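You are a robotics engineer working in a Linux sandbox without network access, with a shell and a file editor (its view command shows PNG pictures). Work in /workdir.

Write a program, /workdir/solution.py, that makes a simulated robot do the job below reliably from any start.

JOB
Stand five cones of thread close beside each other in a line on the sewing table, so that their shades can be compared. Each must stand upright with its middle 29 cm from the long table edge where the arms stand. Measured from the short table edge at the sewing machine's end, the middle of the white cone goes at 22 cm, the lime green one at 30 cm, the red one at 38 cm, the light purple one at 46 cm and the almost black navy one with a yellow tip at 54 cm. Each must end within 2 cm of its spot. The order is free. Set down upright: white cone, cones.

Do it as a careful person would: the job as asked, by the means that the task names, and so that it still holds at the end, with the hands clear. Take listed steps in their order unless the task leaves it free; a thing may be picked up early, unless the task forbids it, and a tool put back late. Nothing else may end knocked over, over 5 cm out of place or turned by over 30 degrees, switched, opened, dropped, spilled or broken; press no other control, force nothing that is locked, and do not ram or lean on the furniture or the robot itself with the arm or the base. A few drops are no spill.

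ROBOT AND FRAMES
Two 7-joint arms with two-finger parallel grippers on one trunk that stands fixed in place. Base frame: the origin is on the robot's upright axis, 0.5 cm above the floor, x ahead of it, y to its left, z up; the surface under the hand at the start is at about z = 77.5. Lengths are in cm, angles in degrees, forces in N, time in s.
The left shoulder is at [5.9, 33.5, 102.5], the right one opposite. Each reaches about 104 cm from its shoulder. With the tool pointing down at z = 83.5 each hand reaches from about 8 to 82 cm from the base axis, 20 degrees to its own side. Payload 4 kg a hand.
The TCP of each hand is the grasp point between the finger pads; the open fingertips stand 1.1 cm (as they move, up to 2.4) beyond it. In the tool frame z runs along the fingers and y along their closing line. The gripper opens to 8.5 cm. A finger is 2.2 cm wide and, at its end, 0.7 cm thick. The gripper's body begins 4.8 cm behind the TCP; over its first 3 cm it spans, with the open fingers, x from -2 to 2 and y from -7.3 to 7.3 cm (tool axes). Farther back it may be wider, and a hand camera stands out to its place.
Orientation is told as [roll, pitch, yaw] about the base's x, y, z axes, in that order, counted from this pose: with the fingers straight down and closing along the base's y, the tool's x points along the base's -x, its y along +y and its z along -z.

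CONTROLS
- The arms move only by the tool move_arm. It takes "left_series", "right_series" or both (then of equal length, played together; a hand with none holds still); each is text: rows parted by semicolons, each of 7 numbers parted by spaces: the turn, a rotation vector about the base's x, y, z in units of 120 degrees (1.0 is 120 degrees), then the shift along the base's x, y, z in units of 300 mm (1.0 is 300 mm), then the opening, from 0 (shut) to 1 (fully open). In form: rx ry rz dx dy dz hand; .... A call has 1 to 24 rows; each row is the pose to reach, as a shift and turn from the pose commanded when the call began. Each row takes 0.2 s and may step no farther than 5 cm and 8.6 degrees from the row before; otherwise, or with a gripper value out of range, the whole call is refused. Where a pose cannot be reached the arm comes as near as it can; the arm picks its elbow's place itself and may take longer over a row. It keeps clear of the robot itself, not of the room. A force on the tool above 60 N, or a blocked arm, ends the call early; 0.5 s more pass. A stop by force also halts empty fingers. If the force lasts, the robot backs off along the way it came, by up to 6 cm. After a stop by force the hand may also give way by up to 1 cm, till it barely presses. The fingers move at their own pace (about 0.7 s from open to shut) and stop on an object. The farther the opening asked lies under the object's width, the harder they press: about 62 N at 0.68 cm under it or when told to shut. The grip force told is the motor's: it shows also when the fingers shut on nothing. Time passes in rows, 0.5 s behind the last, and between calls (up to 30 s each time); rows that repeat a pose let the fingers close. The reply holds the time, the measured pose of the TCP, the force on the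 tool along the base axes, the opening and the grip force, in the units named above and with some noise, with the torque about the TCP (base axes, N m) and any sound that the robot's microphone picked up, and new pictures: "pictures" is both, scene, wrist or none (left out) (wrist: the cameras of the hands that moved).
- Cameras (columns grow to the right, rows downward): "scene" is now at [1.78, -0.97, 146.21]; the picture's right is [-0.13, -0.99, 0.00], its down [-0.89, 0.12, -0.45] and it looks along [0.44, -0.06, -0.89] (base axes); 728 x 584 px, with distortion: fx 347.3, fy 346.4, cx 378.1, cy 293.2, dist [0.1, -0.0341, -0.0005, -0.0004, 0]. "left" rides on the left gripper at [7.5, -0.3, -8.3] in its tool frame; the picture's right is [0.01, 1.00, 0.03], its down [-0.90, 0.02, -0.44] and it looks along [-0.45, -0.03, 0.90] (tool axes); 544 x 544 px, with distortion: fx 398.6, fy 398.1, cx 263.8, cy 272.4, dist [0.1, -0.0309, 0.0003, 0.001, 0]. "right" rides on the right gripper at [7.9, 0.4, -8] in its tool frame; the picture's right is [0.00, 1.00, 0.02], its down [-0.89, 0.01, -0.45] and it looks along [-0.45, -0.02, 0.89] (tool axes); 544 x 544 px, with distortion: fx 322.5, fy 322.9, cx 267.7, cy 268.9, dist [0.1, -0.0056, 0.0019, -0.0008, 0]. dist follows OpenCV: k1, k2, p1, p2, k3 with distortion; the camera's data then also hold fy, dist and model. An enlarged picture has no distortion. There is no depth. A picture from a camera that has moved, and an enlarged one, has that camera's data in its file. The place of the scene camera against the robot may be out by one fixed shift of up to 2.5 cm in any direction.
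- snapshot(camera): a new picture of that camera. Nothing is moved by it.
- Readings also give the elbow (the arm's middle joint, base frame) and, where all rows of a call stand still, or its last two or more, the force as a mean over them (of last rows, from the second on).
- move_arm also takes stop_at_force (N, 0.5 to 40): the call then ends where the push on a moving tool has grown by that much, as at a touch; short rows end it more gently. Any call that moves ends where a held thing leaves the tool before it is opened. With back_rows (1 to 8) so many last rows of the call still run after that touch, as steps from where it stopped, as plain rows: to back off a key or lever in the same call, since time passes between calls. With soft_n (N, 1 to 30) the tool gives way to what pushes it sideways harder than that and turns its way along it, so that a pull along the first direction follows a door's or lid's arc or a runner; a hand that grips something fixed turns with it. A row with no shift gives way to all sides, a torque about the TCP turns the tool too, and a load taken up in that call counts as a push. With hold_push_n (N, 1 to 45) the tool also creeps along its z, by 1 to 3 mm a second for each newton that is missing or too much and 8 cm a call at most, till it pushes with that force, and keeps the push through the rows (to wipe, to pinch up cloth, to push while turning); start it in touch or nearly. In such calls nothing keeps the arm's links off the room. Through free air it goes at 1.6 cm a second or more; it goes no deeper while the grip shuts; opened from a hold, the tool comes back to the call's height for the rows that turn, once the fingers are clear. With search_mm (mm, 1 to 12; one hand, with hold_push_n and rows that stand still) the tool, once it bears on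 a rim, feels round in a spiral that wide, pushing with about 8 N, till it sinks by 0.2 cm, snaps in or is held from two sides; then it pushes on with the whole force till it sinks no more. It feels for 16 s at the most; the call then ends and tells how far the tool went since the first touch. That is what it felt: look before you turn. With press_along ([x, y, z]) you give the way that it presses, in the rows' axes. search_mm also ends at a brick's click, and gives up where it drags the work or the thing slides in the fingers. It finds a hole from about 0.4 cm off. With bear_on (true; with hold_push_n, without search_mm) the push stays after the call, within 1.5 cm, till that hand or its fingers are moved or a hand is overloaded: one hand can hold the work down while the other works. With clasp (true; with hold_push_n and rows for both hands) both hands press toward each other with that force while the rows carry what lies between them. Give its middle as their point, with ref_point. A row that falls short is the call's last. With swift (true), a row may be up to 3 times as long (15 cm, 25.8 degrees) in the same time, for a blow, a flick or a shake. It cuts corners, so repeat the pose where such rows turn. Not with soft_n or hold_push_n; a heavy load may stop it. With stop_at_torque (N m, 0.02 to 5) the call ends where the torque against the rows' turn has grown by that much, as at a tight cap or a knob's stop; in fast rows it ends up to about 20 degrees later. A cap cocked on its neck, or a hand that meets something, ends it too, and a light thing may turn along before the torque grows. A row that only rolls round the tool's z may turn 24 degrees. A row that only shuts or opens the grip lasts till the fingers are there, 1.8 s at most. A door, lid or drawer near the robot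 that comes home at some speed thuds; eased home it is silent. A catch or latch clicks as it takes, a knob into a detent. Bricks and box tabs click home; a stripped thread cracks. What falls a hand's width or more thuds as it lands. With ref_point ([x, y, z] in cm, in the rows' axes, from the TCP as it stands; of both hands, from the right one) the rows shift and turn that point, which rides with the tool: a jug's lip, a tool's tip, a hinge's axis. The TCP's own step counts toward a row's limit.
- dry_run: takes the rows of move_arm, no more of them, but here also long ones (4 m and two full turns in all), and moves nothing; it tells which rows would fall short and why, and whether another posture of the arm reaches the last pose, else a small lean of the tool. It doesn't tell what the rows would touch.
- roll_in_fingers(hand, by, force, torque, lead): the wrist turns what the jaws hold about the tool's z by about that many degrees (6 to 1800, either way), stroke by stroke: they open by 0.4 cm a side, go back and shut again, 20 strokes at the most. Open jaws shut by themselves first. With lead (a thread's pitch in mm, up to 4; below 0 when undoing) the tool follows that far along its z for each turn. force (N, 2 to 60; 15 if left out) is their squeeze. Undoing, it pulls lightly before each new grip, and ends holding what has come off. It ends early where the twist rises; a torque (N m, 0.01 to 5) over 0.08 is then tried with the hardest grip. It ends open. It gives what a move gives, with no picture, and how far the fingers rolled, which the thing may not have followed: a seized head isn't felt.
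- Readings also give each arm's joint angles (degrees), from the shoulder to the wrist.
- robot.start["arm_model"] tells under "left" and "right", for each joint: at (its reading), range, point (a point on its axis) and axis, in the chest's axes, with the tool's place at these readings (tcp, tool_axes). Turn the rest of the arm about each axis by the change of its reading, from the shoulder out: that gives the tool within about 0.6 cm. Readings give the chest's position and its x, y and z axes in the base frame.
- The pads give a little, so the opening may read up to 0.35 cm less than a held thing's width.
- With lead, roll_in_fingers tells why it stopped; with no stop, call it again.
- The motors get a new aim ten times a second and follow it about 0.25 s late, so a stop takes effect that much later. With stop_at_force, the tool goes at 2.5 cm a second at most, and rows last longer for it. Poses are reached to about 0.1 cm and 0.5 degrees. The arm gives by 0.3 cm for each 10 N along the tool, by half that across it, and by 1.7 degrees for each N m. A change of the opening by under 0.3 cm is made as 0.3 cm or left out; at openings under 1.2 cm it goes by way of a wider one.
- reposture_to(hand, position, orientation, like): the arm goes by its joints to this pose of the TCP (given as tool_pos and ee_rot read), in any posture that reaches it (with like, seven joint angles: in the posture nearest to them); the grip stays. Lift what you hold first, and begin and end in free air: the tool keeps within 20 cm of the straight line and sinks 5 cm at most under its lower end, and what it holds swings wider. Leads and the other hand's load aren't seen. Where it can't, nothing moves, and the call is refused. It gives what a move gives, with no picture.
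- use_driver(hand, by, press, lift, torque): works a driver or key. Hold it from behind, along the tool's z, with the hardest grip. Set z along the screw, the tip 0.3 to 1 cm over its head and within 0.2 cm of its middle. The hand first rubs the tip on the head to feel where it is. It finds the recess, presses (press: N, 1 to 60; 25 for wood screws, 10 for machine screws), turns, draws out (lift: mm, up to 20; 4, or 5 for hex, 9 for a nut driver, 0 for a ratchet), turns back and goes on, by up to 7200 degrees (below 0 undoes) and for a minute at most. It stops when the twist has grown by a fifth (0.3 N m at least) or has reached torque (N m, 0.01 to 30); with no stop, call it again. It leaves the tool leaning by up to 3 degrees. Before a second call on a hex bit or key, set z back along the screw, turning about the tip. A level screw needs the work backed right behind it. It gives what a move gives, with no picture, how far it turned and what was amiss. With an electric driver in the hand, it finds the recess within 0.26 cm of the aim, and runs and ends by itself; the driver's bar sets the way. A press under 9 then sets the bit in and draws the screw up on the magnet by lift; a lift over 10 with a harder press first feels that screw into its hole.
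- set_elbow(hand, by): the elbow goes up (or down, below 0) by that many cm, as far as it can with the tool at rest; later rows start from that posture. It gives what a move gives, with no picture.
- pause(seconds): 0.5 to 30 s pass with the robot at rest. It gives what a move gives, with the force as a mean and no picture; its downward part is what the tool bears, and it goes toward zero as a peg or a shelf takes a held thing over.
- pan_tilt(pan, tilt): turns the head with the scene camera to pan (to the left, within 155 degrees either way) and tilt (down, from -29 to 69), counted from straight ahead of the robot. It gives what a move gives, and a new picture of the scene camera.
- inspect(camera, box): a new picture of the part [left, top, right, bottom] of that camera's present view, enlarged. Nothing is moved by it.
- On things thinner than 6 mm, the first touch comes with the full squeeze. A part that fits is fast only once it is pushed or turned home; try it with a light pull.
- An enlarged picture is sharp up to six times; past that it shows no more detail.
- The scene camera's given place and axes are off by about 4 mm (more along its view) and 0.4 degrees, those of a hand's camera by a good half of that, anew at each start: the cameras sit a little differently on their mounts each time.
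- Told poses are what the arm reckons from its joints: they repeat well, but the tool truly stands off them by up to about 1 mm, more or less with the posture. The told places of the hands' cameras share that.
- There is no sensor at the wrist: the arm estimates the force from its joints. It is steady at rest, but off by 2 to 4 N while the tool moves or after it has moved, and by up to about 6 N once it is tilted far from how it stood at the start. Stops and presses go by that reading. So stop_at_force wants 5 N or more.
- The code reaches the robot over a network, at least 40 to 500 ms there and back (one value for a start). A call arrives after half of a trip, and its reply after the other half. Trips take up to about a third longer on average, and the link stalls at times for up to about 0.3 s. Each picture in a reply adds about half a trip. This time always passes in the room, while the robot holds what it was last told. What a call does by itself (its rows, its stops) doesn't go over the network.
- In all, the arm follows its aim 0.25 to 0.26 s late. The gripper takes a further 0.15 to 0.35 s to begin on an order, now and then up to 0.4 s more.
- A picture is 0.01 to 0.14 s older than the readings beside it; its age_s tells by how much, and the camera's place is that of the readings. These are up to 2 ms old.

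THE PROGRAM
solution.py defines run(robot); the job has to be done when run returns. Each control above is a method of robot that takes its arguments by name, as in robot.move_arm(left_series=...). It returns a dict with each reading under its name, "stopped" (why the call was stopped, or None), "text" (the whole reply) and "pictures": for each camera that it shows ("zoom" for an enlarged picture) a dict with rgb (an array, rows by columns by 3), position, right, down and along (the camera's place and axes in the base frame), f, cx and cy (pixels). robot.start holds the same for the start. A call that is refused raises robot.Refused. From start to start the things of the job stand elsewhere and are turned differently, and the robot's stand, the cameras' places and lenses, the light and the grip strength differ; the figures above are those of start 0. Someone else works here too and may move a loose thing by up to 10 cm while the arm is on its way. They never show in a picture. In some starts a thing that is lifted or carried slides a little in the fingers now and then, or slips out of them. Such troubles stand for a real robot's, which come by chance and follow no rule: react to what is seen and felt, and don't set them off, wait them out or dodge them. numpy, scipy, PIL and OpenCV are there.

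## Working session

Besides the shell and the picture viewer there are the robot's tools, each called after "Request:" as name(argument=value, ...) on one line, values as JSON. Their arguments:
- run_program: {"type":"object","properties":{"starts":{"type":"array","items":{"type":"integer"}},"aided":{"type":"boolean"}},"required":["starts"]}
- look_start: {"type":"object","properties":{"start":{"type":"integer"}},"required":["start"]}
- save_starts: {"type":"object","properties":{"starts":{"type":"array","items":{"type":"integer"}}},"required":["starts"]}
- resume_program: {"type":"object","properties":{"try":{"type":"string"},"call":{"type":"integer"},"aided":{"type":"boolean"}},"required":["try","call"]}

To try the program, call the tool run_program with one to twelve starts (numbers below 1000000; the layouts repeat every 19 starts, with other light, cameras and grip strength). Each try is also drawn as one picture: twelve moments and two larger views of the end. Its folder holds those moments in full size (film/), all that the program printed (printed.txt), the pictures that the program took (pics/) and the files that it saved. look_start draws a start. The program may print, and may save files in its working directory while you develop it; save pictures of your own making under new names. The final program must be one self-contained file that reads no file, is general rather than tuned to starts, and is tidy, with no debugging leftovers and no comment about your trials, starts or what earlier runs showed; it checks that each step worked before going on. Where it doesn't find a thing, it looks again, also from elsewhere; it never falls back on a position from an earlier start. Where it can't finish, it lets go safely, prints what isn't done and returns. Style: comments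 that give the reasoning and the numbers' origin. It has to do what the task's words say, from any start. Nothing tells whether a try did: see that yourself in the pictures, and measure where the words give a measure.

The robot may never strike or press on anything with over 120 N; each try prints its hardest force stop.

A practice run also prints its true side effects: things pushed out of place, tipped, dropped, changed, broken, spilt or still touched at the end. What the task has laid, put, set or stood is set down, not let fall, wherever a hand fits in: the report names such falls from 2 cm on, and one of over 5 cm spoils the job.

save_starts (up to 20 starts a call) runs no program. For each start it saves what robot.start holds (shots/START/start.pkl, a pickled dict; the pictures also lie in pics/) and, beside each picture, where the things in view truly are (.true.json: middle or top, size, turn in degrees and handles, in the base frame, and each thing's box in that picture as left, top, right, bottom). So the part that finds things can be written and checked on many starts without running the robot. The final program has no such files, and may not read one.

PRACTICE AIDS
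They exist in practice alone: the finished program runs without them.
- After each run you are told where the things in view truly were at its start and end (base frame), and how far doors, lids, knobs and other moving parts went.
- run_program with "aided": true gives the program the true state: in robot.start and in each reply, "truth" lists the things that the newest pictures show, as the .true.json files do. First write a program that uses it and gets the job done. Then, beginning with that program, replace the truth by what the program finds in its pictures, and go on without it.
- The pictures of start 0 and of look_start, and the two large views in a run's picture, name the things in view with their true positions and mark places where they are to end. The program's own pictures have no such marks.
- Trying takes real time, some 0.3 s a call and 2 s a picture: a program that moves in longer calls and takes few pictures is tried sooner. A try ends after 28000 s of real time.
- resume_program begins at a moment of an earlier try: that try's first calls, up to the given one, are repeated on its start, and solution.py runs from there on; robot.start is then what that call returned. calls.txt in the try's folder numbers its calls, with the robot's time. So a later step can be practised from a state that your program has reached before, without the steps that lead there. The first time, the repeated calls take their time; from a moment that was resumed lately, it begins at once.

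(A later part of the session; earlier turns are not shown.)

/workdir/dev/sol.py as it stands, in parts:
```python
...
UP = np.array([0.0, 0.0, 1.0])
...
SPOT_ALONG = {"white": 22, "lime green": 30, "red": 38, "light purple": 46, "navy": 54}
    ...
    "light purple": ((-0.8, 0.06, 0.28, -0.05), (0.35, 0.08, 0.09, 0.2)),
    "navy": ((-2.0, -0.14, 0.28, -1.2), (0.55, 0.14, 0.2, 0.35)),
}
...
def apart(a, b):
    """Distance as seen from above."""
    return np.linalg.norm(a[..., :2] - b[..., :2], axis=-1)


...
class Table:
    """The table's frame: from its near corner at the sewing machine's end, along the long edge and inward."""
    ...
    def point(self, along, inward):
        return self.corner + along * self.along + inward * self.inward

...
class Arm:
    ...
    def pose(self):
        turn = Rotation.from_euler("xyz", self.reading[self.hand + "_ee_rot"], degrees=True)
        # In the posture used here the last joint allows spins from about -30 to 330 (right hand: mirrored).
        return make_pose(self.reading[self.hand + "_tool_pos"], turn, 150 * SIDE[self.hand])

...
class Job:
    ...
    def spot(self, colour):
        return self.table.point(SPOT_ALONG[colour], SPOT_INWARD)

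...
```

```bash
cd /workdir; sed -n 420,760p dev/sol.py
```

```text
    band = 0.7      # the cameras disagree by up to that much

    def densest(offsets):
        offsets = np.sort(offsets)
        counts = np.searchsorted(offsets, offsets + band) - np.arange(len(offsets))
        return counts.max(), offsets[counts.argmax()] + band / 2

    # The robot faces the long edge, which is the longest straight run of such points.
    inward = max((np.array([np.cos(a), np.sin(a), 0]) for a in np.radians(np.arange(-20, 20, 0.25))),
                 key=lambda normal: densest(long_points @ normal)[0])
    on_long = np.abs(long_points @ inward - densest(long_points @ inward)[1]) < band
    slope, x0 = np.polyfit(long_points[on_long, 1], long_points[on_long, 0], 1, w=long_weights[on_long] ** 0.5)
    inward = unit(np.array([1, -slope, 0]))
    along = np.cross(inward, UP)
    # The short edge is square to it, where it ends.
    runs = long_points[on_long] @ along
    near_end = np.abs(short_points @ along - np.percentile(runs, 1)) < 6
    if np.ptp(runs) < 40 or near_end.sum() < 100:
        return None
    on_short = np.abs(short_points @ along - densest(short_points[near_end] @ along)[1]) < band
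    start = np.average(short_points[on_short] @ along, weights=short_weights[on_short])
    table = Table(x0 * inward[0] * inward + start * along + z * UP, inward)
    depths = np.percentile(table.depth(short_points[on_short]), (2, 98))
    return table if abs(depths[0]) < 6 and depths[1] > 15 else None


# ---------------------------------------------------------------------------------------------- poses and room

def mirrored(pose, hand):
    return np.array(pose, float) * [1, SIDE[hand], 1, SIDE[hand], 1, SIDE[hand]]


def rotation(poses):
    """The turn of poses from 'fingers down, closing along y'."""
    lean = np.concatenate([poses[..., 3:5], np.zeros_like(poses[..., 5:])], -1)
    return Rotation.from_rotvec(lean, degrees=True) * Rotation.from_rotvec(poses[..., 5:] * UP, degrees=True)


def tool_axes(poses):
    """The tool's x, y and z as columns."""
    return rotation(poses).as_matrix() * [-1, 1, -1]


def turn_between(a, b):
    """The shortest turn that takes the direction a to the direction b."""
    normal = np.cross(a, b)
    return Rotation.from_rotvec(unit(normal) * np.arctan2(np.linalg.norm(normal), a @ b))


def make_pose(position, turn, near_spin):
    """The pose with that position and turn whose spin lies within half a turn of near_spin."""
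    lean = turn_between(UP, turn.apply(UP))
    spin = (lean.inv() * turn).as_rotvec(degrees=True)[2]
    return np.r_[position, lean.as_rotvec(degrees=True)[:2], near_spin + (spin - near_spin + 180) % 360 - 180]


def shifted(pose, shift):
    return pose + np.r_[shift, 0, 0, 0]


def backed_off(pose):
    return shifted(pose, -BACK_OFF * tool_axes(pose)[:, 2])


def steps(path, step, turn_step):
    """Poses along a path, from after its first pose on, at most step and turn_step apart."""
    poses = []
    for a, b in zip(path, path[1:]):
        turn = np.linalg.norm(b[3:5] - a[3:5]) + abs(b[5] - a[5])
        count = int(np.ceil(max(np.linalg.norm(b[:3] - a[:3]) / step, turn / turn_step, 1)))
        poses.extend(a + (b - a) * k / count for k in range(1, count + 1))
    return np.array(poses)


def resting_pose(pose, cone, place, spin_by=0.0):
    """The pose that stands on a place the cone which is now held at pose, spun on by spin_by."""
    turn = Rotation.from_rotvec(spin_by * UP, degrees=True) * turn_between(cone.axis, UP)
    position = place + UP * LENGTH / 2 + turn.apply(pose[:3] - cone.middle)
    return make_pose(position, turn * rotation(pose), pose[5] + spin_by)


def carried(cone, pose, new_pose):
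    """Where a cone that is held at pose is once the hand is at new_pose."""
    turn = rotation(new_pose) * rotation(pose).inv()
    return cone._replace(middle=new_pose[:3] + turn.apply(cone.middle - pose[:3]), axis=turn.apply(cone.axis))


def cone_spheres(cone):
    """A cone as rows of x, y, z and radius."""
    heights = np.array([2.0, 3.7, 5.4, 7.1, 8.8, 10.4])
    return np.c_[cone.middle + (heights[:, None] - LENGTH / 2) * cone.axis, [*radius_at(heights[:-1]), 1.3]]


def hand_spheres(gap):
    """The hand in tool axes, by the gripper's given measures: pads, finger links, knuckles, the housing on the
    wrist (all on both sides), then the camera, the body and the wrist."""
    pad = gap / 2 + 0.1
    paired = [(0, pad, 0.9, 1.1), (0, pad + 0.2, -0.9, 1.2), (0, pad + 1.1, -3.2, 1.7), (0, 5.3, -6.5, 2.1),
              (0, 2, -6.8, 2.1), (5.5, 2.5, -15, 3)]
    single = [(7.8, 0, -8.8, 2.3), (0, 0, -10, 4), (0, 0, -15, 4.7), (0, 0, -22, 5), (0, 0, -30, 5.5)]
    return np.array(paired + [(x, -y, z, r) for x, y, z, r in paired] + single)


def grips(cone, hand, table):
    """Ways to take a cone, as (cost, pose). The hand leans only about its closing line, so the pads always
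    lie flat on the winding."""
    usual = table.heading + 90 * SIDE[hand]
    if stands(cone):
        position = cone.middle + UP * (GRIP_HEIGHT - LENGTH / 2)
        for spin_by in (0, -25, 25, -50, 50, -75, 75, 100):
            for lean in (0, -20, 20):
                spin = usual + SIDE[hand] * spin_by
                turn = Rotation.from_euler("yz", [lean, spin], degrees=True)
                yield abs(spin_by) / 10 + abs(lean), make_pose(position, turn, spin)
        return
    # A lying cone is taken near its centre of mass with the hand leaning over its tip; once the cone stands,
    # the hand leans the other way by the rest of the right angle. The TCP stays high enough for the pads'
    # corners, which reach 2.4 cm below it, to clear the table.
    heading = np.degrees(np.arctan2(cone.axis[1], cone.axis[0]))
    for height in (6.3, 4.8):
        position = (cone.middle + (height - LENGTH / 2) * cone.axis) * [1, 1, 0] + (table.z + 2.9) * UP
        for lean in (45, 35, 25, 12):
            for flip in (0, 180):
                turn = Rotation.from_euler("zyz", [flip, lean, heading], degrees=True)
                pose = make_pose(position, turn, 150 * SIDE[hand])
                yield (45 - lean) / 3 + (6.3 - height) * 6 + abs(pose[5] - usual) / 30, pose


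# ---------------------------------------------------------------------------------------------- the arms

class Arm:
    """One arm with its gripper and camera. Every move is checked against the readings."""

    def __init__(self, robot, hand):
        self.robot, self.hand = robot, hand
        self.reading = robot.start
        self.opening = 1.0
        model = robot.start["arm_model"][hand]
        shoulder, elbow, wrist = (np.array(model["point"][k]) for k in (1, 3, 5))
        self.shoulder = shoulder + robot.start["chest position"]
        self.links = [np.linalg.norm(d) for d in (elbow - shoulder, wrist - elbow, model["tcp"] - wrist)]

    @property
    def pose(self):
        turn = Rotation.from_euler("xyz", self.reading[self.hand + "_ee_rot"], degrees=True)
        # In the posture used here the last joint allows spins from about -30 to 330 (right hand: mirrored).
        return make_pose(self.reading[self.hand + "_tool_pos"], turn, 150 * SIDE[self.hand])

    @property
    def gap(self):
        return self.reading[self.hand + "_finger_gap"]

    @property
    def holds(self):
        return self.opening == 0 and HELD_GAP[0] < self.gap < HELD_GAP[1]

    def view(self):
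        return View(self.robot.snapshot(camera=self.hand)["pictures"][self.hand])

    def is_at(self, pose):
        turned = np.degrees((rotation(pose) * rotation(self.pose).inv()).magnitude())
        return np.linalg.norm(pose[:3] - self.pose[:3]) < 0.5 and turned < 2.5

    def series(self, poses):
        turns = (rotation(poses) * rotation(self.pose).inv()).as_rotvec(degrees=True) / 120
        rows = np.c_[turns, (poses[:, :3] - self.pose[:3]) / 30, np.full(len(poses), self.opening)]
        return {self.hand + "_series": "; ".join(" ".join(f"{v:.5f}" for v in row) for row in rows)}

    def drive(self, pose, step, **options):
        """Goes straight toward a pose by rows of step cm. Tells whether it got there without a stop."""
        poses = steps([self.pose, pose], step, 7.5)
        for rows in np.array_split(poses, int(np.ceil(len(poses) / 22))):
            self.reading = self.robot.move_arm(**self.series(rows), **options)
            if self.reading["stopped"] or "out of reach" in self.reading["text"]:
                break
        return not self.reading["stopped"] and self.is_at(pose)

    def go(self, pose, step=3.5, **options):
        # One more try takes up what is left when the arm was still settling.
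        if not self.drive(pose, step, **options) and (self.reading["stopped"] or not self.drive(pose, step, **options)):
            raise Mishap(self.reading["stopped"] or f"the {self.hand} hand fell short")

    def set_gap(self, gap):
        self.opening = gap / FULL_GAP
        self.reading = self.robot.move_arm(**{self.hand + "_series": f"0 0 0 0 0 0 {self.opening:.3f}"})

    def reposture(self, pose):
        """Goes by the joints to a pose high over the table, in the posture from which the table is best reached."""
        if self.is_at(pose):
            return
        request = dict(hand=self.hand, position=pose[:3].tolist(), like=list(POSTURE),
                       orientation=rotation(pose).as_euler("xyz", degrees=True).tolist())
        try:
            self.reading = self.robot.reposture_to(**request)
        except self.robot.Refused:
            self.drive(pose, 3.5)

    def suits(self, pose):
        """A quick estimate of whether the arm, elbow up, reaches a pose with room at its joints."""
        upper, fore, hand = self.links
        pointing = tool_axes(pose)[:, 2]
        to_wrist = pose[:3] - hand * pointing - self.shoulder
        span, ahead = np.linalg.norm(to_wrist), unit(to_wrist)
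        # At 24.3 cm the elbow is at its end; the wrist bends by 117 degrees at most.
        if not 25.5 < span < upper + fore - 2:
            return False
        part = (upper ** 2 - fore ** 2 + span ** 2) / (2 * span)
        to_elbow = part * ahead + np.sqrt(upper ** 2 - part ** 2) * unit(UP - ahead[2] * ahead)
        return unit(to_wrist - to_elbow) @ pointing > np.cos(np.radians(110))

    def reaches(self, path):
        """Whether the arm can follow a path from where it is."""
        poses = steps([self.pose, *path], 100, 60)
        try:
            return "every row is in reach" in self.robot.dry_run(**self.series(poses))["text"]
        except self.robot.Refused:
            return False


# ---------------------------------------------------------------------------------------------- the job

class Job:
    def __init__(self, robot):
        self.robot = robot
        self.arms = {hand: Arm(robot, hand) for hand in SIDE}
        self.table = None
        self.scene_shift = np.zeros(3)
        self.cones = {}         # by colour, as last seen
        self.settled = {}       # where the overview saw cones that a close look found on their spots

    # ---- looking

    def measure_table(self):
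        """Finds the table's height and edges with the hand cameras, from more places if need be."""
        self.robot.pan_tilt(pan=0, tilt=58)
        for arm in self.arms.values():
            arm.drive(shifted(arm.pose, UP * max(0, EDGE_POSE[2] + 3 - arm.pose[2])), 3.5)
        z = 78.0    # the job's figure, within about 1 cm; it only serves to recognise the tips
        sightings = []
        for count, pose in enumerate((EDGE_POSE, LOOK_POSE, *SEARCH_POSES[:3])):
            for arm in self.arms.values():
                arm.reposture(mirrored(pose, arm.hand))
            self.robot.pause(seconds=0.5)
            views = [arm.view() for arm in self.arms.values()]
            sightings += [(view, standing_cones(view, z)) for view in views]
            self.withdraw_from_search(count > 1)
            level = tip_height(sightings) if count else None
            if level is not None and abs(level - LENGTH - z) < 3:
                self.table = find_table([view for view, _ in sightings], level - LENGTH)
                if self.table:
                    return self.align_scene_camera(views)
        raise Mishap("the table's height and edges weren't found")

    def withdraw_from_search(self, needed):
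        if needed:
            for arm in self.arms.values():
                arm.reposture(mirrored(LOOK_POSE, arm.hand))

    def scene_view(self):
        """The scene camera's picture of the work area, enlarged so that the tips' holes show."""
        whole = View(self.robot.snapshot(camera="scene")["pictures"]["scene"]) if not hasattr(self, "box") else None
        if whole:
            corners = [self.table.point(along, inward) + UP * height
                       for along in (0, 88) for inward in (0, 40) for height in (0, LENGTH)]
            pixels = np.clip(whole.project(np.array(corners)), 0, whole.size - 1)
            self.box = [int(v) for v in (*pixels.min(0), *pixels.max(0))]
        return View(self.robot.inspect(camera="scene", box=self.box)["pictures"]["zoom"], self.scene_shift)

    def align_scene_camera(self, hand_views):
        """The scene camera's told place may be 2.5 cm out: shifts it so that it sees the tips where the hands do."""
        cones, view = self.standing_in(hand_views), self.scene_view()
        matrix, vector = 0.02 * np.eye(3), np.zeros(3)      # the small prior settles the shift along the view
        for colour, seen in standing_cones(view, self.table.z).items():
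            if colour in cones and apart(seen.middle, cones[colour].middle) < 4.5:
                ray = unit(seen.middle + UP * LENGTH / 2 - view.origin)
                across = np.eye(3) - np.outer(ray, ray)
                matrix += across
                vector += across @ (cones[colour].middle - seen.middle)
        self.scene_shift = np.linalg.solve(matrix, vector)

    def standing_in(self, views):
        """Standing cones by colour; where pictures agree on one, their mean, else the later picture's word."""
        seen = {}
        for view in views:
            for colour, cone in standing_cones(view, self.table.z).items():
                if self.table.carries(cone.middle):
                    seen[colour] = [c for c in seen.get(colour, []) if apart(c.middle, cone.middle) < 2] + [cone]
        return {colour: cones[-1]._replace(middle=np.mean([c.middle for c in cones], 0)) for colour, cones in seen.items()}

    def cones_in(self, views, wanted):
        """All standing cones in the pictures, and those of the wanted colours that lie."""
        standing, lying = self.standing_in(views), {}
        missing = set(wanted) - set(standing)
        for view in views if missing else ():
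            for colour, cone in lying_cones(view, self.table, standing.values()).items():
                if colour in missing and (colour not in lying or cone.match > lying[colour].match):
                    lying[colour] = cone
        return {**lying, **standing}

    def survey(self):
        """Finds all cones afresh, from other places too if some don't show from the look poses."""
        self.cones = self.cones_in([arm.view() for arm in self.arms.values()] + [self.scene_view()], SPOT_ALONG)
        for pose in SEARCH_POSES:
            for arm in self.arms.values():
                missing = set(SPOT_ALONG) - set(self.cones)
                if missing:
                    arm.reposture(mirrored(pose, arm.hand))
                    self.cones = {**self.cones_in([arm.view()], missing), **self.cones}
                    arm.reposture(mirrored(LOOK_POSE, arm.hand))

    def look_closely(self, arm, colour):
        """Updates the cones under a hand and returns the one of that colour."""
        seen = self.cones_in([arm.view()], [colour])
        self.cones.update(seen)
        if colour not in seen:
            raise Mishap(f"the {colour} cone isn't where it was")
        return seen[colour]

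    def in_fingers(self, arm, cone, slide):
        """A cone between the fingers, fitted near where it should be. If it may slide, it may also have pivoted."""
        x, closing, _ = tool_axes(arm.pose).T
        across = unit(np.cross(closing, cone.axis))
        view = arm.view()
        if slide:
            return fit(view, cone.middle, cone.axis, [0.3 * across, 0.15 * closing, 0.4 * cone.axis], [0.06 * closing])
        return fit(view, cone.middle, cone.axis, [0.3 * across, 0.3 * closing, 0.3 * cone.axis])

    # ---- planning

    def spot(self, colour):
        return self.table.point(SPOT_ALONG[colour], SPOT_INWARD)

    def on_spot(self, colour):
        cone = self.cones.get(colour)
        if cone is None or not stands(cone):
            return False
        unmoved = colour in self.settled and apart(cone.middle, self.settled[colour]) < 0.4
        return unmoved or apart(cone.middle, self.spot(colour)) < ON_SPOT

    def obstacles(self, colour):
        spheres = [cone_spheres(cone) for other, cone in self.cones.items() if other != colour]
```

```bash
cd /workdir; sed -n 760,1030p dev/sol.py
```

```text
        spheres = [cone_spheres(cone) for other, cone in self.cones.items() if other != colour]
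        return np.concatenate(spheres + [[[0, 0, -1000, 0]]])       # a far dummy, so that it is never empty

    def clearance(self, colour, path, gap, grip=None):
        """The least room along a path between the hand, with the cone if it is held as at grip, and the other
        cones. Negative also if the hand would come near the table or low over its far part."""
        spheres = hand_spheres(gap)
        bulky = np.flatnonzero(spheres[:, 3] > 2)
        if grip is not None:
            held = cone_spheres(self.cones[colour])
            spheres = np.r_[spheres, np.c_[(held[:, :3] - grip[:3]) @ tool_axes(grip), held[:, 3]]]
        poses = steps([path[0], *path], 1.0, 6)
        centres = poses[:, None, :3] + spheres[:, :3] @ np.swapaxes(tool_axes(poses), 1, 2)
        radii = spheres[:, 3]
        over_table = centres[..., 2] - radii - self.table.z
        too_far = (self.table.depth(centres) + radii > CLEAR_DEPTH) & (over_table < FREE_HEIGHT - 5)
        if over_table[:, bulky].min() < CLEARANCE or too_far.any():
            return -1.0
        others = self.obstacles(colour)
        return (np.linalg.norm(centres[:, :, None] - others[:, :3], axis=-1) - radii[:, None] - others[:, 3]).min()

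    def low_ways(self, colour, start, end):
        """Lists of waypoints that take a cone round the others, the roomy and short ones first."""
        grid = np.array([self.table.point(along, inward) for along in range(6, 84, 3) for inward in range(5, 35, 3)])
        before = end - 8 * self.table.inward     # from here a cone enters the line squarely
        others = self.obstacles(colour)
        ways = []
        for ending in ([end], [before, end]):
            corners = np.array([[start, via, *ending] for via in (start, *grid)])
            points = np.concatenate([corners[:, :-1] + t * np.diff(corners, axis=1) for t in np.linspace(0, 1, 20)], 1)
            room = apart(points[:, :, None], others[others[:, 2] > 0]) if len(others) > 1 else np.full((len(corners), 1, 1), 99)
            # Two cones touch at 4.4 cm between their axes; more than twice the clearance is no gain.
            tightness = np.maximum(2 * R_LOW + 2 * CLEARANCE - room.min(2), 0)
            cost = apart(corners[:, 1:], corners[:, :-1]).sum(1) + 10 * tightness.max(1) + 20 * tightness.mean(1) + 2 * len(ending)
            cost[0] -= 2
            ways += [(cost[k], [c for c in corners[k, 1:-1] if apart(c, start) > 0.1]) for k in np.argsort(cost)[:3]]
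        return [way for _, way in sorted(ways, key=lambda w: w[0])]

    def route(self, colour, grip, rest, place, lifts):
        """The poses from a grip to just over its resting pose, or None if there is no room."""
        cone = self.cones[colour]
        under = cone.middle * [1, 1, 0] + self.table.z * UP
        upright = resting_pose(grip, cone, under)
        # Cones that stand close at either end can't be given more room than they have.
        wanted = min(CLEARANCE, *(self.clearance(colour, [pose], 2 * R_LOW, grip) - 0.3 for pose in (grip, rest)))
        for lift in lifts:
            # A lying cone is raised until its foot can swing down, and righted there.
            raised = shifted(upright, lift * UP)
            start = [raised] if stands(cone) else [shifted(grip, (raised[2] - grip[2]) * UP), raised]
            for way in self.low_ways(colour, under, place) if lift < LENGTH else [[]]:
                middle = [resting_pose(grip, cone, via + lift * UP, (rest[5] - upright[5]) * (k + 1) / (len(way) + 1))
                          for k, via in enumerate(way)]
                path = [*start, *middle, shifted(rest, lift * UP)]
                if lift > CARRY_LIFT:
                    path.append(shifted(rest, CARRY_LIFT * UP))
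                if self.clearance(colour, [grip, *path], 2 * R_LOW, grip) > max(wanted, -0.5):
                    return path
        return None

    def plan(self, colour, places, lifts):
        """The easiest way to stand a cone on one of the places (earlier ones preferred), or None."""
        cone = self.cones[colour]

        def access_cost(arm, pose):
            """What it costs to get the open fingers to a pose or away from it; infinite where they can't."""
            path = [backed_off(pose), pose]
            room = self.clearance(colour, path, WORK_GAP) if all(arm.suits(p) for p in path) else -1
            return 30 * max(CLEARANCE - room, 0) + apart(pose, arm.shoulder) / 4 if room > 0.3 else np.inf

        options = []
        for arm in self.arms.values():
            takes = sorted(((cost + access_cost(arm, grip), grip) for cost, grip in grips(cone, arm.hand, self.table)),
                           key=lambda take: take[0])
            for cost, grip in (take for take in takes[:8] if np.isfinite(take[0])):
                for rank, place in enumerate(places):
                    for spin_by in (0, -25, 25, -50, 50, -90, 90, -135, 135):
                        rest = resting_pose(grip, cone, place, spin_by)
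                        if -10 < SIDE[arm.hand] * rest[5] < 310:
                            total = cost + 3 * rank + abs(spin_by) / 12 + access_cost(arm, rest)
                            options.append((total, Plan(arm.hand, grip, rest, place)))
        for total, plan in sorted(options, key=lambda option: option[0])[:80]:
            path = self.route(colour, plan.grip, plan.rest, plan.place, lifts) if np.isfinite(total) else None
            if path and self.arms[plan.hand].reaches([*self.approach(plan.grip), plan.grip, *path, plan.rest, backed_off(plan.rest)]):
                return plan
        return None

    def approach(self, grip):
        """The poses before a grip: the hand takes its lean and spin above all cones, then comes straight down."""
        near = backed_off(grip)
        return [shifted(near, UP * max(0, self.table.z + GRIP_HEIGHT + BACK_OFF - near[2])), near]

    def free_places(self, colour, near):
        """Bare places in front of the line with room all round, nearest to a point first."""
        others = self.obstacles(colour)
        places = sorted((self.table.point(along, inward) for along in range(12, 70, 6) for inward in (10, 15, 20)),
                        key=lambda place: apart(place, near))
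        return [place for place in places if apart(place, others[others[:, 2] > 0]).min(initial=99) > 8][:6]

    def spot_is_free(self, colour):
        others = self.obstacles(colour)
        return apart(self.spot(colour), others[others[:, 2] > 0]).min(initial=99) > 2 * R_LOW + CLEARANCE

    def next_move(self, todo):
        """The colour to move and its plan: low ways before high ones, making room only when nothing else goes."""
        todo = sorted(todo, key=lambda c: (stands(self.cones[c]), apart(self.cones[c].middle, self.spot(c))))
        for lifts in ([CARRY_LIFT], [HIGH_LIFT]):
            for colour in todo:
                if stands(self.cones[colour]):
                    places = [self.spot(colour)] if self.spot_is_free(colour) else []
                else:
                    places = self.free_places(colour, self.cones[colour].middle)
                plan = self.plan(colour, places, lifts)
                if plan:
                    return colour, plan
        for colour in todo:
            # In the way is the cone on the spot or else one right beside the cone. Failing that, neither hand
            # reaches both the cone and its spot, and it is handed on by way of a place near the spot.
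            crowded = self.cones[colour].middle if self.spot_is_free(colour) else self.spot(colour)
            near = {c: apart(crowded, cone_spheres(cone)).min() for c, cone in self.cones.items() if c != colour}
            for blocker in [c for c in sorted(near, key=near.get) if near[c] < 10] + [colour]:
                places = [p for p in self.free_places(blocker, self.spot(blocker)) if apart(p, self.cones[blocker].middle) > 5]
                plan = self.plan(blocker, places, [CARRY_LIFT, HIGH_LIFT])
                if plan:
                    return blocker, plan
        return None, None

    # ---- acting

    def inspect_lying(self, colour):
        """Which end is the tip is only sure from close above."""
        middle = self.cones[colour].middle
        arm = min(self.arms.values(), key=lambda a: abs(apart(a.shoulder, middle) - 40))
        # The camera rides 7.5 cm to the inner side of the hand; this puts the cone nearly under it.
        arm.go(np.r_[middle[0], middle[1] + 3 * SIDE[arm.hand], self.table.z + 20, -12 * SIDE[arm.hand], 0, 90 * SIDE[arm.hand]])
        self.look_closely(arm, colour)
        self.withdraw(arm)

    def take(self, colour, plan):
        """Grips a cone after a look from just above and another with the fingers round it."""
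        arm, expected = self.arms[plan.hand], self.cones[colour]
        above, near = self.approach(plan.grip)
        arm.opening = WORK_GAP / FULL_GAP
        arm.go(above)
        cone = self.look_closely(arm, colour) if stands(expected) else expected
        if apart(cone.middle, expected.middle) > 1.5 or not stands(cone) == stands(expected):
            raise Mishap(f"the {colour} cone has moved")
        if stands(cone) and apart(cone.middle, self.spot(colour)) < 0.7 * ON_SPOT and apart(plan.place, self.spot(colour)) < 0.1:
            self.settled[colour] = expected.middle
            return None
        grip = shifted(plan.grip, cone.middle - expected.middle)
        if self.clearance(colour, [backed_off(grip), grip], WORK_GAP) < 0:
            raise Mishap(f"another cone is now too near the {colour} one")
        arm.go(backed_off(grip))
        arm.go(grip, stop_at_force=8)
        seen = self.in_fingers(arm, cone, slide=False)
        if seen.match < GOOD_MATCH or apart(seen.middle, cone.middle) > 1.0:
            raise Mishap(f"the {colour} cone isn't between the fingers")
        arm.set_gap(0)
        if not arm.holds:
            raise Mishap(f"the fingers didn't close on the {colour} cone")
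        # The pads have drawn the cone to their middle.
        closing = tool_axes(arm.pose)[:, 1]
        return cone._replace(middle=cone.middle - closing * ((cone.middle - arm.pose[:3]) @ closing))

    def carry(self, colour, plan, cone):
        """Carries a gripped cone to just over its place and returns the pose in which it will stand there."""
        arm = self.arms[plan.hand]
        grip = arm.pose
        # Someone may have moved another cone since the overview.
        self.cones.update(self.standing_in([a.view() for a in self.arms.values() if a is not arm] + [self.scene_view()]))
        self.cones[colour] = cone
        rest = resting_pose(grip, cone, plan.place, plan.rest[5] - resting_pose(grip, cone, plan.place)[5])
        path = self.route(colour, grip, rest, plan.place, [CARRY_LIFT, HIGH_LIFT])
        if not path or self.clearance(colour, [rest, backed_off(rest)], WORK_GAP) < 0 or not arm.reaches([*path, rest]):
            raise Mishap(f"the way for the {colour} cone is no longer free")
        for pose in path:
            arm.go(pose, step=1.6)      # 8 cm a second: too slow to topple a cone that slips out
            if not arm.holds:
                raise Mishap(f"the {colour} cone slipped out")
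        expected = carried(cone, grip, arm.pose)
        seen = self.in_fingers(arm, expected, slide=True)
        print("HELD", colour, np.round(seen.middle - expected.middle, 2), np.round(np.degrees(turn_between(seen.axis, expected.axis).magnitude()), 1), round(seen.match, 2))
        # Smaller differences are the camera's own error.
        pivoted = seen.axis @ expected.axis < np.cos(np.radians(5))
        if seen.match > GOOD_MATCH and (pivoted or np.linalg.norm(seen.middle - expected.middle) > 0.9):
            rest = resting_pose(arm.pose, seen if pivoted else seen._replace(axis=expected.axis), plan.place)
            arm.go(shifted(rest, CARRY_LIFT * UP), step=1.6)
        return rest

    def lower(self, arm, z):
        """Lowers the held cone until the table bears it, which should be with the TCP at about z."""
        # The force reading drifts by up to 4 N, so a stop well above z is tested once more, and harder.
        for force in (6, 10):
            arm.drive(shifted(arm.pose, UP * (z - 1.2 - arm.pose[2])), 3.5, stop_at_force=force)
            if arm.pose[2] < z + 0.4 or not arm.holds:
                return

    def withdraw(self, arm):
        """Lets go, backs out along the fingers, rises over everything and returns to the look pose."""
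        look = mirrored(LOOK_POSE, arm.hand)
        if arm.opening == 0:
            arm.set_gap(WORK_GAP)
        if arm.pose[2] < self.table.z + LENGTH + 4:
            arm.drive(backed_off(arm.pose), 2.5)
        for height, inward in ((GRIP_HEIGHT + BACK_OFF, 0), (FREE_HEIGHT, 0.3)):
            if arm.pose[2] < self.table.z + height - 1:
                toward_look = inward * (look - arm.pose)[:3] * [1, 1, 0]
                arm.drive(shifted(arm.pose, toward_look + UP * (self.table.z + height - arm.pose[2])), 3.5)
        if arm.opening < 1:
            arm.set_gap(FULL_GAP)
        arm.reposture(look)

    def move(self, colour, plan):
        arm = self.arms[plan.hand]
        cone = self.take(colour, plan)
        if cone is None:
            return
        grip = arm.pose
        try:
            self.lower(arm, self.carry(colour, plan, cone)[2])
        except Mishap:
            if arm.holds:
                # It is set down where it is rather than let fall.
                spheres = cone_spheres(carried(cone, grip, arm.pose))
                self.lower(arm, arm.pose[2] - (spheres[:, 2] - spheres[:, 3]).min() + self.table.z)
            raise

    def work(self):
        """Rounds of looking and moving one cone, until a look shows all five on their spots."""
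        self.measure_table()
        for rounds_left in range(MAX_ROUNDS, -1, -1):
            self.survey()
            todo = [colour for colour in self.cones if not self.on_spot(colour)]
            if not todo or not rounds_left:
                return
            try:
                for colour in [c for c in todo if not stands(self.cones[c])]:
                    self.inspect_lying(colour)
                colour, plan = self.next_move(todo)
                if plan is None:
                    return
                self.move(colour, plan)
            except (Mishap, self.robot.Refused) as trouble:
                print(f"Looking again: {trouble}")
            for arm in self.arms.values():
                self.withdraw(arm)

    def report(self):
        for colour in SPOT_ALONG:
            cone = self.cones.get(colour)
            if cone is None:
                print(f"Not done: the {colour} cone wasn't found.")
            elif not stands(cone):
                print(f"Not done: the {colour} cone lies on the table.")
            else:
                off = apart(cone.middle, self.spot(colour))
                print(f"{'Done' if self.on_spot(colour) else 'Not done'}: the {colour} cone stands {off:.1f} cm from its spot.")


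def run(robot):
    job = Job(robot)
    try:
        job.work()
    except (Mishap, robot.Refused) as trouble:
        print(f"Stopped: {trouble}")
    job.report()
```

```bash
cd /workdir; cat dev/collect.py dev/data.py dev/t5.py dev/draw.py dev/mont.py dev/geo.py
```

```text
import numpy as np, json
from scipy.spatial.transform import Rotation as Rot
LOG=[]; TXT=[]
def E(*a): return Rot.from_euler('xyz',a,degrees=True)
class Rig:
    def __init__(s,r): s.r=r; s.last=r.start; s.op={'left':1.,'right':1.}; s.note(r.start,'start')
    def note(s,L,tag):
        for c in L.get('pictures',{}) or {}:
            LOG.append(dict(cam=c,tag=tag,truth=[t for t in L['truth'] if 'cone' in t['name'] or 'table' in t['name']],
                 read={k:v for k,v in s.last.items() if k.startswith(('left_','right_','time'))}))
        if L.get('pictures'): s.truth=[t for t in L['truth'] if 'cone' in t['name']]
    def pos(s,h): return np.array(s.last[h+'_tool_pos'],float)
    def rot(s,h): return E(*s.last[h+'_ee_rot'])
    def go(s,tag,moves,step=4,**kw):
        n=1; D={}
        for h,(p,R) in moves.items():
            d=np.zeros(3) if p is None else np.array(p,float)-s.pos(h)
            rv=np.zeros(3) if R is None else (R*s.rot(h).inv()).as_rotvec(degrees=True)
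            D[h]=d,rv; n=max(n,int(np.ceil(np.linalg.norm(d)/step)),int(np.ceil(np.linalg.norm(rv)/8)))
        n=min(n,24)
        a={h+'_series':'; '.join(' '.join('%.5f'%v for v in [*(rv*k/n/120),*(d*k/n/30),s.op[h]]) for k in range(1,n+1)) for h,(d,rv) in D.items()}
        L=s.last=s.r.move_arm(**a,**kw); s.note(L,tag)
        extra=[l for l in L['text'].split('\n') if not l.startswith(('left_','right_','time','chest','head')) and 'joints allow' not in l]
        for h in moves: TXT.append(f"{L['time_s']:.1f} {tag} {h} {L[h+'_tool_pos']} {L[h+'_ee_rot']} gap {L[h+'_finger_gap']} {L[h+'_finger_force']} F {L[h+'_ft_force']} J {L[h+'_joint angles']} {extra}")
        if L.get('pictures'): TXT.append('      '+' | '.join(f"{t['centre']} {t['tilt']}" for t in s.truth))
        return L
LOOK={'left':([42,21,121],E(0,5,5)),'right':([42,-21,121],E(0,5,-5))}
def survey(s,zoom=True):
    s.go('survey',LOOK,pictures='both')
    if zoom:
        p=s.last['pictures']['scene']; P=np.array([[x,y,z] for x in(22,65) for y in(-45,40) for z in(78,89)])-p['position']
        u=p['cx']+p['f']*(P@p['right'])/(P@p['along']); v=p['cy']+p['f']*(P@p['down'])/(P@p['along'])
        s.note(s.r.inspect(camera='scene',box=[int(max(0,u.min())),int(max(0,v.min())),int(min(727,u.max())),int(min(583,v.max()))]),'survey')
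def nearest(s,p): return min(s.truth,key=lambda t:np.hypot(*(np.array(t['centre'][:2])-p[:2])))
def pick(s,h,c,z0,R):
    for _ in range(3):
        s.go('hover',{h:([c[0],c[1],z0+17.5],R)},pictures='wrist')
        t=nearest(s,c)
        if np.hypot(*(np.array(t['centre'][:2])-c[:2]))>.6:
            s.note(s.r.snapshot(camera='scene'),'moved'); print('moved?',c,[t['centre'] for t in s.truth],s.last['time_s']); 
            oth=[k for k in s.known if np.hypot(*(k[:2]-c[:2]))>.1]
            t=max(s.truth,key=lambda t:min(np.hypot(*(np.array(t['centre'][:2])-k[:2])) for k in oth)); c=np.array(t['centre']); continue
        break
    s.go('around',{h:([c[0],c[1],z0+8.0],R)},pictures='wrist',stop_at_force=8)
    s.op[h]=0; s.go('closed',{h:(None,None)})
    return c
def run(robot):
    try: work(robot)
    finally:
        json.dump(LOG,open('log.json','w')); open('steps.txt','w').write('\n'.join(TXT))
def work(robot):
    s=Rig(robot)
    s.last=robot.pan_tilt(pan=0,tilt=58); s.note(s.last,'pan')
    survey(s)
    T=[t for t in s.last['truth'] if 'table' in t['name']][0]; z0=T['top'][2]
    a=np.radians(T['yaw']-90); ex=np.array([np.cos(a),np.sin(a),0]); ey=np.array([-np.sin(a),np.cos(a),0])
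    goals=[np.array(T['top'])-1.5*ex+ey*(16-8*k) for k in range(5)]
    assert len(s.truth)==5
    s.known=[np.array(t['centre']) for t in s.truth]
    for k in (2,0,1,3,4):
        h='left' if k<3 else 'right'; R=E(0,0,(25 if k<3 else -45))
        s.known=[np.array(t['centre']) for t in s.truth]
        if s.truth[k]['tilt']>10: continue
        o='right' if h=='left' else 'left'; s.go('aside',{o:([42,36 if o=='left' else -36,118],None)})
        c=pick(s,h,s.known[k],z0,R); g=goals[k]
        L=s.go('held',{h:([c[0],c[1],z0+10.5],R)},pictures='wrist')
        path=[g] if k!=2 else [g-7*ex,g]
        if k==1: path=[g-7.5*ex-8*ey,g-7.5*ex,g]
        if k==3: path=[g-8*ex,g] if (c-g)@ex<-4 else [g]
        for w in path:
            L=s.go('carry',{h:([w[0],w[1],z0+10.5],R)},step=2,**({'pictures':'both'} if w is g else {}))
            if L['stopped']: print('stopped',k,L['stopped']); s.go('stopped',{h:(None,None)},pictures='both'); break
        if L[h+'_finger_gap']>2: s.go('down',{h:([*s.pos(h)[:2],z0+7.5],R)},stop_at_force=6,pictures='wrist')
        s.op[h]=.8; s.go('open',{h:(None,None)})
        s.go('up',{h:([*s.pos(h)[:2],z0+17.5],R)}); s.op[h]=1
        survey(s,zoom=(k==4))
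    print('end',[(t['tilt'],round(float(np.hypot(*(np.array(t['centre'][:2])-g[:2]))),1)) for t,g in zip(s.truth,goals)])
    # lay two cones down, to have pictures of lying ones
    rng=np.random.default_rng(int(abs(robot.start['left_tool_pos'][0])*100))
    for k,h,sg in ((int(rng.choice([0,0,0,1])),'left',1),(int(rng.choice([2,3,4,4])),'right',-1)):
        s.known=[np.array(t['centre']) for t in s.truth]
        if s.truth[k]['tilt']>10: continue
        o='right' if h=='left' else 'left'; s.go('aside',{o:([42,36 if o=='left' else -36,118],None)})
        R=E(0,0,sg*60); c=pick(s,h,s.known[k],z0,R)
        s.go('lift',{h:([c[0],c[1],z0+22],R)})
        w=goals[2]-ex*rng.uniform(12,17)+ey*sg*rng.uniform(10,22); th=rng.uniform(0,2*np.pi)
        ax=np.array([np.cos(th),np.sin(th),0])
        if ax[1]<-.3: ax=-ax
        R2=Rot.from_rotvec(ax*32,degrees=True)*R
        s.go('tilted',{h:([w[0],w[1],z0+16],R2)},pictures='wrist')
        s.go('lower',{h:([w[0],w[1],z0+7],R2)},stop_at_force=8)
        s.op[h]=1; s.go('open',{h:(None,None)})
        s.go('up',{h:(s.pos(h)+R2.apply([0,0,12]),R2)})
        survey(s,zoom=(h=='right'))
        c=s.truth[k]['centre']
        s.go('lying',{h:([c[0],c[1],z0+18],E(0,0,sg*rng.uniform(0,120)))},pictures='wrist')
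        s.go('back',{h:LOOK[h]}); s.note(robot.snapshot(camera='scene'),'after')
import json,glob,os,numpy as np,cv2
from geo import load
NAMES=['white','green','red','purple','navy']
def dataset(dirs):
    for d in dirs:
        L=json.load(open(d+'/log.json')); F=sorted(glob.glob(d+'/pics/*.png'))
        by={c:[f for f in F if f.endswith(c+'.png')] for c in('left','right','scene','zoom')}
        full=[(i,[t for t in l['truth'] if 'cone' in t['name']]) for i,l in enumerate(L)]
        full=[f for f in full if len(f[1])==5]
        z0=[t for l in L for t in l['truth'] if 'table' in t['name']][0]['top'][2]
        for i,l in enumerate(L):
            f=by[l['cam']].pop(0); cones={}
            near=[x for x in full if x[0]<=i][-1:]+[x for x in full if x[0]>i][:1]
            ts=[t for t in l['truth'] if 'cone' in t['name']]
            if len(ts)==5: cones=dict(zip(NAMES,ts))
            else:
                for t in ts:
                    dd=[min(np.hypot(*(np.array(t['centre'])-x[1][k]['centre'])[:2]) for x in near) for k in range(5)]
                    if min(dd)<3: cones[NAMES[int(np.argmin(dd))]]=t
            every=dict(zip(NAMES,near[0][1])); every.update(cones)
            yield dict(file=f,cam=l['cam'],tag=l['tag'],cones=cones,every=every,z0=z0,read=l['read'],dir=d,
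                       table=[t for l in L for t in l['truth'] if 'table' in t['name']][0])
import sys,glob,time,pickle; sys.path.insert(0,'dev')
from sol import *; import sol; from data import *; from geo import load
N=dict(zip(NAMES,SPOT_ALONG)); F={c:[] for c in SPOT_ALONG}; errs=[]; ms=[]; n=0
def table_of(d):
    T=d['table']; a=np.radians(T['yaw']-90); ex=np.array([np.cos(a),np.sin(a),0]); al=np.cross(ex,UP)
    return Table(np.array(T['top'])-30.5*ex-38*al,ex)
for d in dataset(sorted(glob.glob('runs/00[45]_*'))):
    if d['tag'] not in('survey','hover','lying','start') or d['cam']=='scene': continue
    n+=1; ly={k:t for k,t in d['cones'].items() if t['tilt']>80}
    if n%3 and not ly: continue
    v=View(load(d['file'])); tb=table_of(d); tol=3.6 if d['cam']=='zoom' else 1.2
    S=standing_cones(v,d['z0']); S={c:x for c,x in S.items() if tb.carries(x.middle)}
    L=lying_cones(v,tb,S.values()) if ly else {}
    for nm,t in d['every'].items():
        c=N[nm]; ctr=np.array(t['centre']); got=S.get(c) or (L.get(c) if t['tilt']>80 else None)
        px=v.project(ctr+UP*(5.7 if t['tilt']<5 else 0)); vis=(px>25).all() and px[0]<v.size[0]-25 and (px[1]<320 or d['cam']=='zoom')
        if got is None:
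            if vis: print('miss',d['file'][5:],nm,t['tilt'],px.round())
        elif apart(got.middle,ctr)>tol or stands(got)!=(t['tilt']<5): print('WRONG',d['file'][5:],nm,t['tilt'],(got.middle-ctr).round(1),round(got.match,2),vis)
        else: F[c].append(np.r_[shade_features(v,got),stands(got)]); ms.append((stands(got),c=='white',got.match))
ms=np.array(ms)
for st in(1,0):
    for w in(1,0): print('stands',st,'white',w,np.percentile(ms[(ms[:,0]==st)&(ms[:,1]==w),2],[0,5,50,100]).round(2))
for c,f in F.items():
    f=np.array(f); print(c,len(f),f.mean(0)[:4].round(2),f.std(0)[:4].round(2),f.min(0)[:4].round(2),f.max(0)[:4].round(2),np.linalg.norm((f[:,:4]-SHADES[c][0])/SHADES[c][1],axis=1).max().round(1))
import cv2,numpy as np
def overlay(v,outline,m,a,size=260,text='',span=8):
    P,T,W=outline(v.origin,m[None],a[None]); px=v.project(P)[0]; c=v.project(m); r=span*v.pixels_per_cm(m); k=size/(2*r)
    M=np.array([[k,0,size/2-k*c[0]],[0,k,size/2-k*c[1]]])
    im=cv2.warpAffine(v.rgb[:,:,::-1].clip(0,255).astype(np.uint8),M,(size,size),flags=cv2.INTER_CUBIC)
    for p,w in zip(px,W[0]):
        if w>.01: cv2.circle(im,tuple(((M@[*p,1])*8).astype(int).tolist()),8,(255,255,0),-1,cv2.LINE_AA,3)
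    cv2.putText(im,text,(2,14),0,.45,(0,0,255),1,cv2.LINE_AA); return im
import sys, cv2, numpy as np, os
def montage(ims, cols, scale=1.0):
    ims=[cv2.resize(i,None,fx=scale,fy=scale,interpolation=cv2.INTER_AREA if scale<1 else cv2.INTER_CUBIC) for i in ims]
    H=max(i.shape[0] for i in ims); W=max(i.shape[1] for i in ims)
    rows=(len(ims)+cols-1)//cols
    out=np.zeros((rows*H,cols*W,3),np.uint8)
    for k,i in enumerate(ims):
        out[k//cols*H:k//cols*H+i.shape[0],k%cols*W:k%cols*W+i.shape[1]]=i
    return out
if __name__=='__main__':
    out,cols,scale=sys.argv[1],int(sys.argv[2]),float(sys.argv[3])
    ims=[]
    for f in sys.argv[4:]:
        im=cv2.imread(f); cv2.putText(im,os.path.basename(f)[:-4],(5,25),0,.8,(0,255,255),2); ims.append(im)
    cv2.imwrite(out,montage(ims,cols,scale))
import numpy as np, cv2, json
def load(path):
    p=json.load(open(path[:-4]+'.json')); p['rgb']=cv2.imread(path)[:,:,::-1].copy()
    for k in ('position','right','down','along'): p[k]=np.array(p[k],float)
    return p
def proj(p,X):
    X=np.asarray(X,float); v=X-p['position']; z=v@p['along']; x=v@p['right']/z; y=v@p['down']/z
    k1,k2,p1,p2,k3=p.get('dist',[0]*5); r=x*x+y*y; g=1+r*(k1+r*(k2+r*k3))
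    return np.stack([p['cx']+p['f']*(x*g+2*p1*x*y+p2*(r+2*x*x)),p['cy']+p.get('fy',p['f'])*(y*g+p1*(r+2*y*y)+2*p2*x*y)],-1)
def ortho(p,z,x0,x1,y0,y1,res):
    xs=np.arange(x1,x0,-res); ys=np.arange(y1,y0,-res)
    X,Y=np.meshgrid(xs,ys,indexing='ij'); uv=proj(p,np.stack([X,Y,np.full_like(X,z)],-1)).astype(np.float32)
    return cv2.remap(p['rgb'],uv[...,0],uv[...,1],cv2.INTER_LINEAR)
```

View /workdir/start0/pics/000_scene.png

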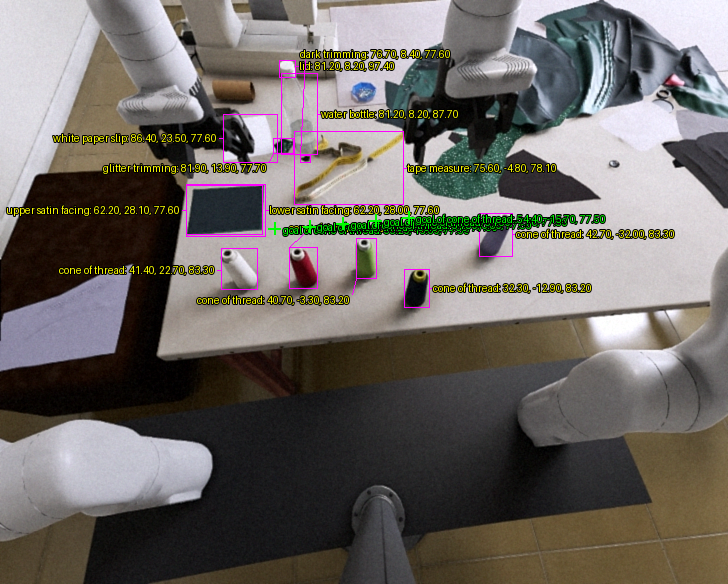

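```bash
cd /workdir; python - <<'E'
import re
s=open('dev/sol.py').read()
s=s.replace('"navy": ((-2.0, -0.14, 0.28, -1.2), (0.55, 0.14, 0.2, 0.35))','"navy": ((-2.0, -0.14, 0.28, -0.85), (0.55, 0.14, 0.2, 0.3))')
s=re.sub(r'        print\("HELD".*\n','',s)
open('dev/sol.py','w').write(s)
E
cat > dev/harness.py <<'E'


# ======================= practice harness (never part of the final program) =======================
import json, time, traceback
_run = run
LOG, TXT = [], []
STATE = dict(truth=[], table=None, t=0.0, read={}, n=0, tag='start')
def say(*a): TXT.append(f"{STATE['t']:6.1f} #{STATE['n']} " + ' '.join(str(x) for x in a))
def r2(x): return np.round(np.asarray(x, float), 2).tolist()
def note(L):
    if 'time_s' in L: STATE['t'] = L['time_s']
    if 'left_tool_pos' in L: STATE['read'] = {k: v for k, v in L.items() if k.startswith(('left_', 'right_', 'time'))}
    if L.get('pictures') and 'truth' in L:
        STATE['truth'] = [t for t in L['truth'] if 'cone' in t['name']]
        if len(STATE['truth']) == 5: STATE['all'] = STATE['truth']
        for t in L['truth']:
            if t['name'] == 'table behind the tape measure': STATE['table'] = t
    for c in L.get('pictures') or {}:
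        LOG.append(dict(cam=c, tag=STATE['tag'], truth=[t for t in L.get('truth', []) if 'cone' in t['name'] or 'table' in t['name']], read=STATE['read']))
class Proxy:
    def __init__(s, r): s._r, s.start, s.Refused = r, r.start, r.Refused; note(r.start)
    def __getattr__(s, name):
        f = getattr(s._r, name)
        def call(**kw):
            STATE['n'] += 1
            try: L = f(**kw)
            except s.Refused as e:
                say(name, 'REFUSED', str(e)[:300]); raise
            note(L)
            if name in ('move_arm', 'reposture_to'):
                h = kw.get('hand') or ('left' if 'left_series' in kw else 'right')
                extra = [l for l in L['text'].split('\n') if not l.startswith(('left_', 'right_', 'time', 'chest', 'head')) and 'joints allow' not in l]
                say('   ', name[:4], h, L[h + '_tool_pos'], L[h + '_ee_rot'], 'gap', L[h + '_finger_gap'], L[h + '_finger_force'], 'F', L[h + '_ft_force'], 'J', L[h + '_joint angles'], extra or '')
            elif name == 'dry_run': say('   ', 'dry', L['text'][:200].replace('\n', ' | '))
            elif name in ('snapshot', 'inspect'): say('   ', name, kw['camera'], 'pic', len(LOG) - 1)
            return L
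        return call
def true_table():
    T = STATE['table']; a = np.radians(T['yaw'] - 90); ex = np.array([np.cos(a), np.sin(a), 0])
    return Table(np.array(T['top']) - 30.5 * ex - 38 * np.cross(ex, UP), ex)
def err(cone):
    if not STATE['truth']: return r2(cone.middle), r2(cone.axis), round(cone.match, 2)
    t = min(STATE['truth'], key=lambda t: np.linalg.norm(cone.middle - t['centre']))
    return 'at', r2(cone.middle[:2]), 'err', r2(cone.middle - t['centre']), 'tilt', round(float(np.degrees(np.arccos(cone.axis[2]))), 1), t['tilt'], 'm', round(cone.match, 2)
def wrap(name, after=None):
    f = getattr(Job, name)
    def g(self, *a, **k):
        old, STATE['tag'] = STATE['tag'], name; t0 = time.process_time()
        try: out = f(self, *a, **k)
        except Exception as e:
            say(name, 'RAISED', repr(e)); raise
        finally: STATE['tag'] = old
        say(name.upper(), f'cpu {time.process_time() - t0:.1f}', after(self, out, *a, **k) if after else '')
        return out
    setattr(Job, name, g)
def table_report(j, out):
    if STATE['table'] is None: return r2(j.table.corner), j.table.heading
    T = true_table(); e = [j.spot(c) - T.point(a, 29) for c, a in SPOT_ALONG.items()]
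    msg = f"spot err white {r2(e[0])} navy {r2(e[4])} scene shift {r2(j.scene_shift)}"
    print(msg); return msg
wrap('measure_table', table_report)
wrap('survey', lambda j, out, *a: ''.join(f'\n            {c} {err(k)} off {apart(k.middle, j.spot(c)):.2f}' for c, k in j.cones.items()))
wrap('next_move', lambda j, out, todo: (todo, out[0], out[1] and (out[1].hand, r2(out[1].grip), r2(out[1].rest))))
wrap('look_closely', lambda j, out, *a: err(out))
wrap('in_fingers', lambda j, out, arm, cone, **k: (k, err(out), 'expected', err(cone)))
wrap('take'); wrap('carry'); wrap('lower', lambda j, out, arm, z: f'aim {z:.2f} got {arm.pose[2]:.2f}')
def inject(): pass
#INJECT
def run(robot):
    try:
        inject(); _run(Proxy(robot))
    except Exception:
        print(traceback.format_exc()[-900:])
    finally:
        print('time', STATE['t'], 'calls', STATE['n'])
        json.dump(LOG, open('log.json', 'w')); open('steps.txt', 'w').write('\n'.join(TXT) + '\n')
E
cat > dev/build.py <<'E'
import sys
s=open('/workdir/dev/sol.py').read()
if len(sys.argv)>1:
    h=open('/workdir/dev/harness.py').read()
    if len(sys.argv)>2: h=h.replace('#INJECT',open(sys.argv[2]).read())
    s+=h
compile(s,'solution.py','exec')
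open('/workdir/solution.py','w').write(s)
E
python dev/build.py h; wc -l solution.py
```

```text
1100 solution.py
```

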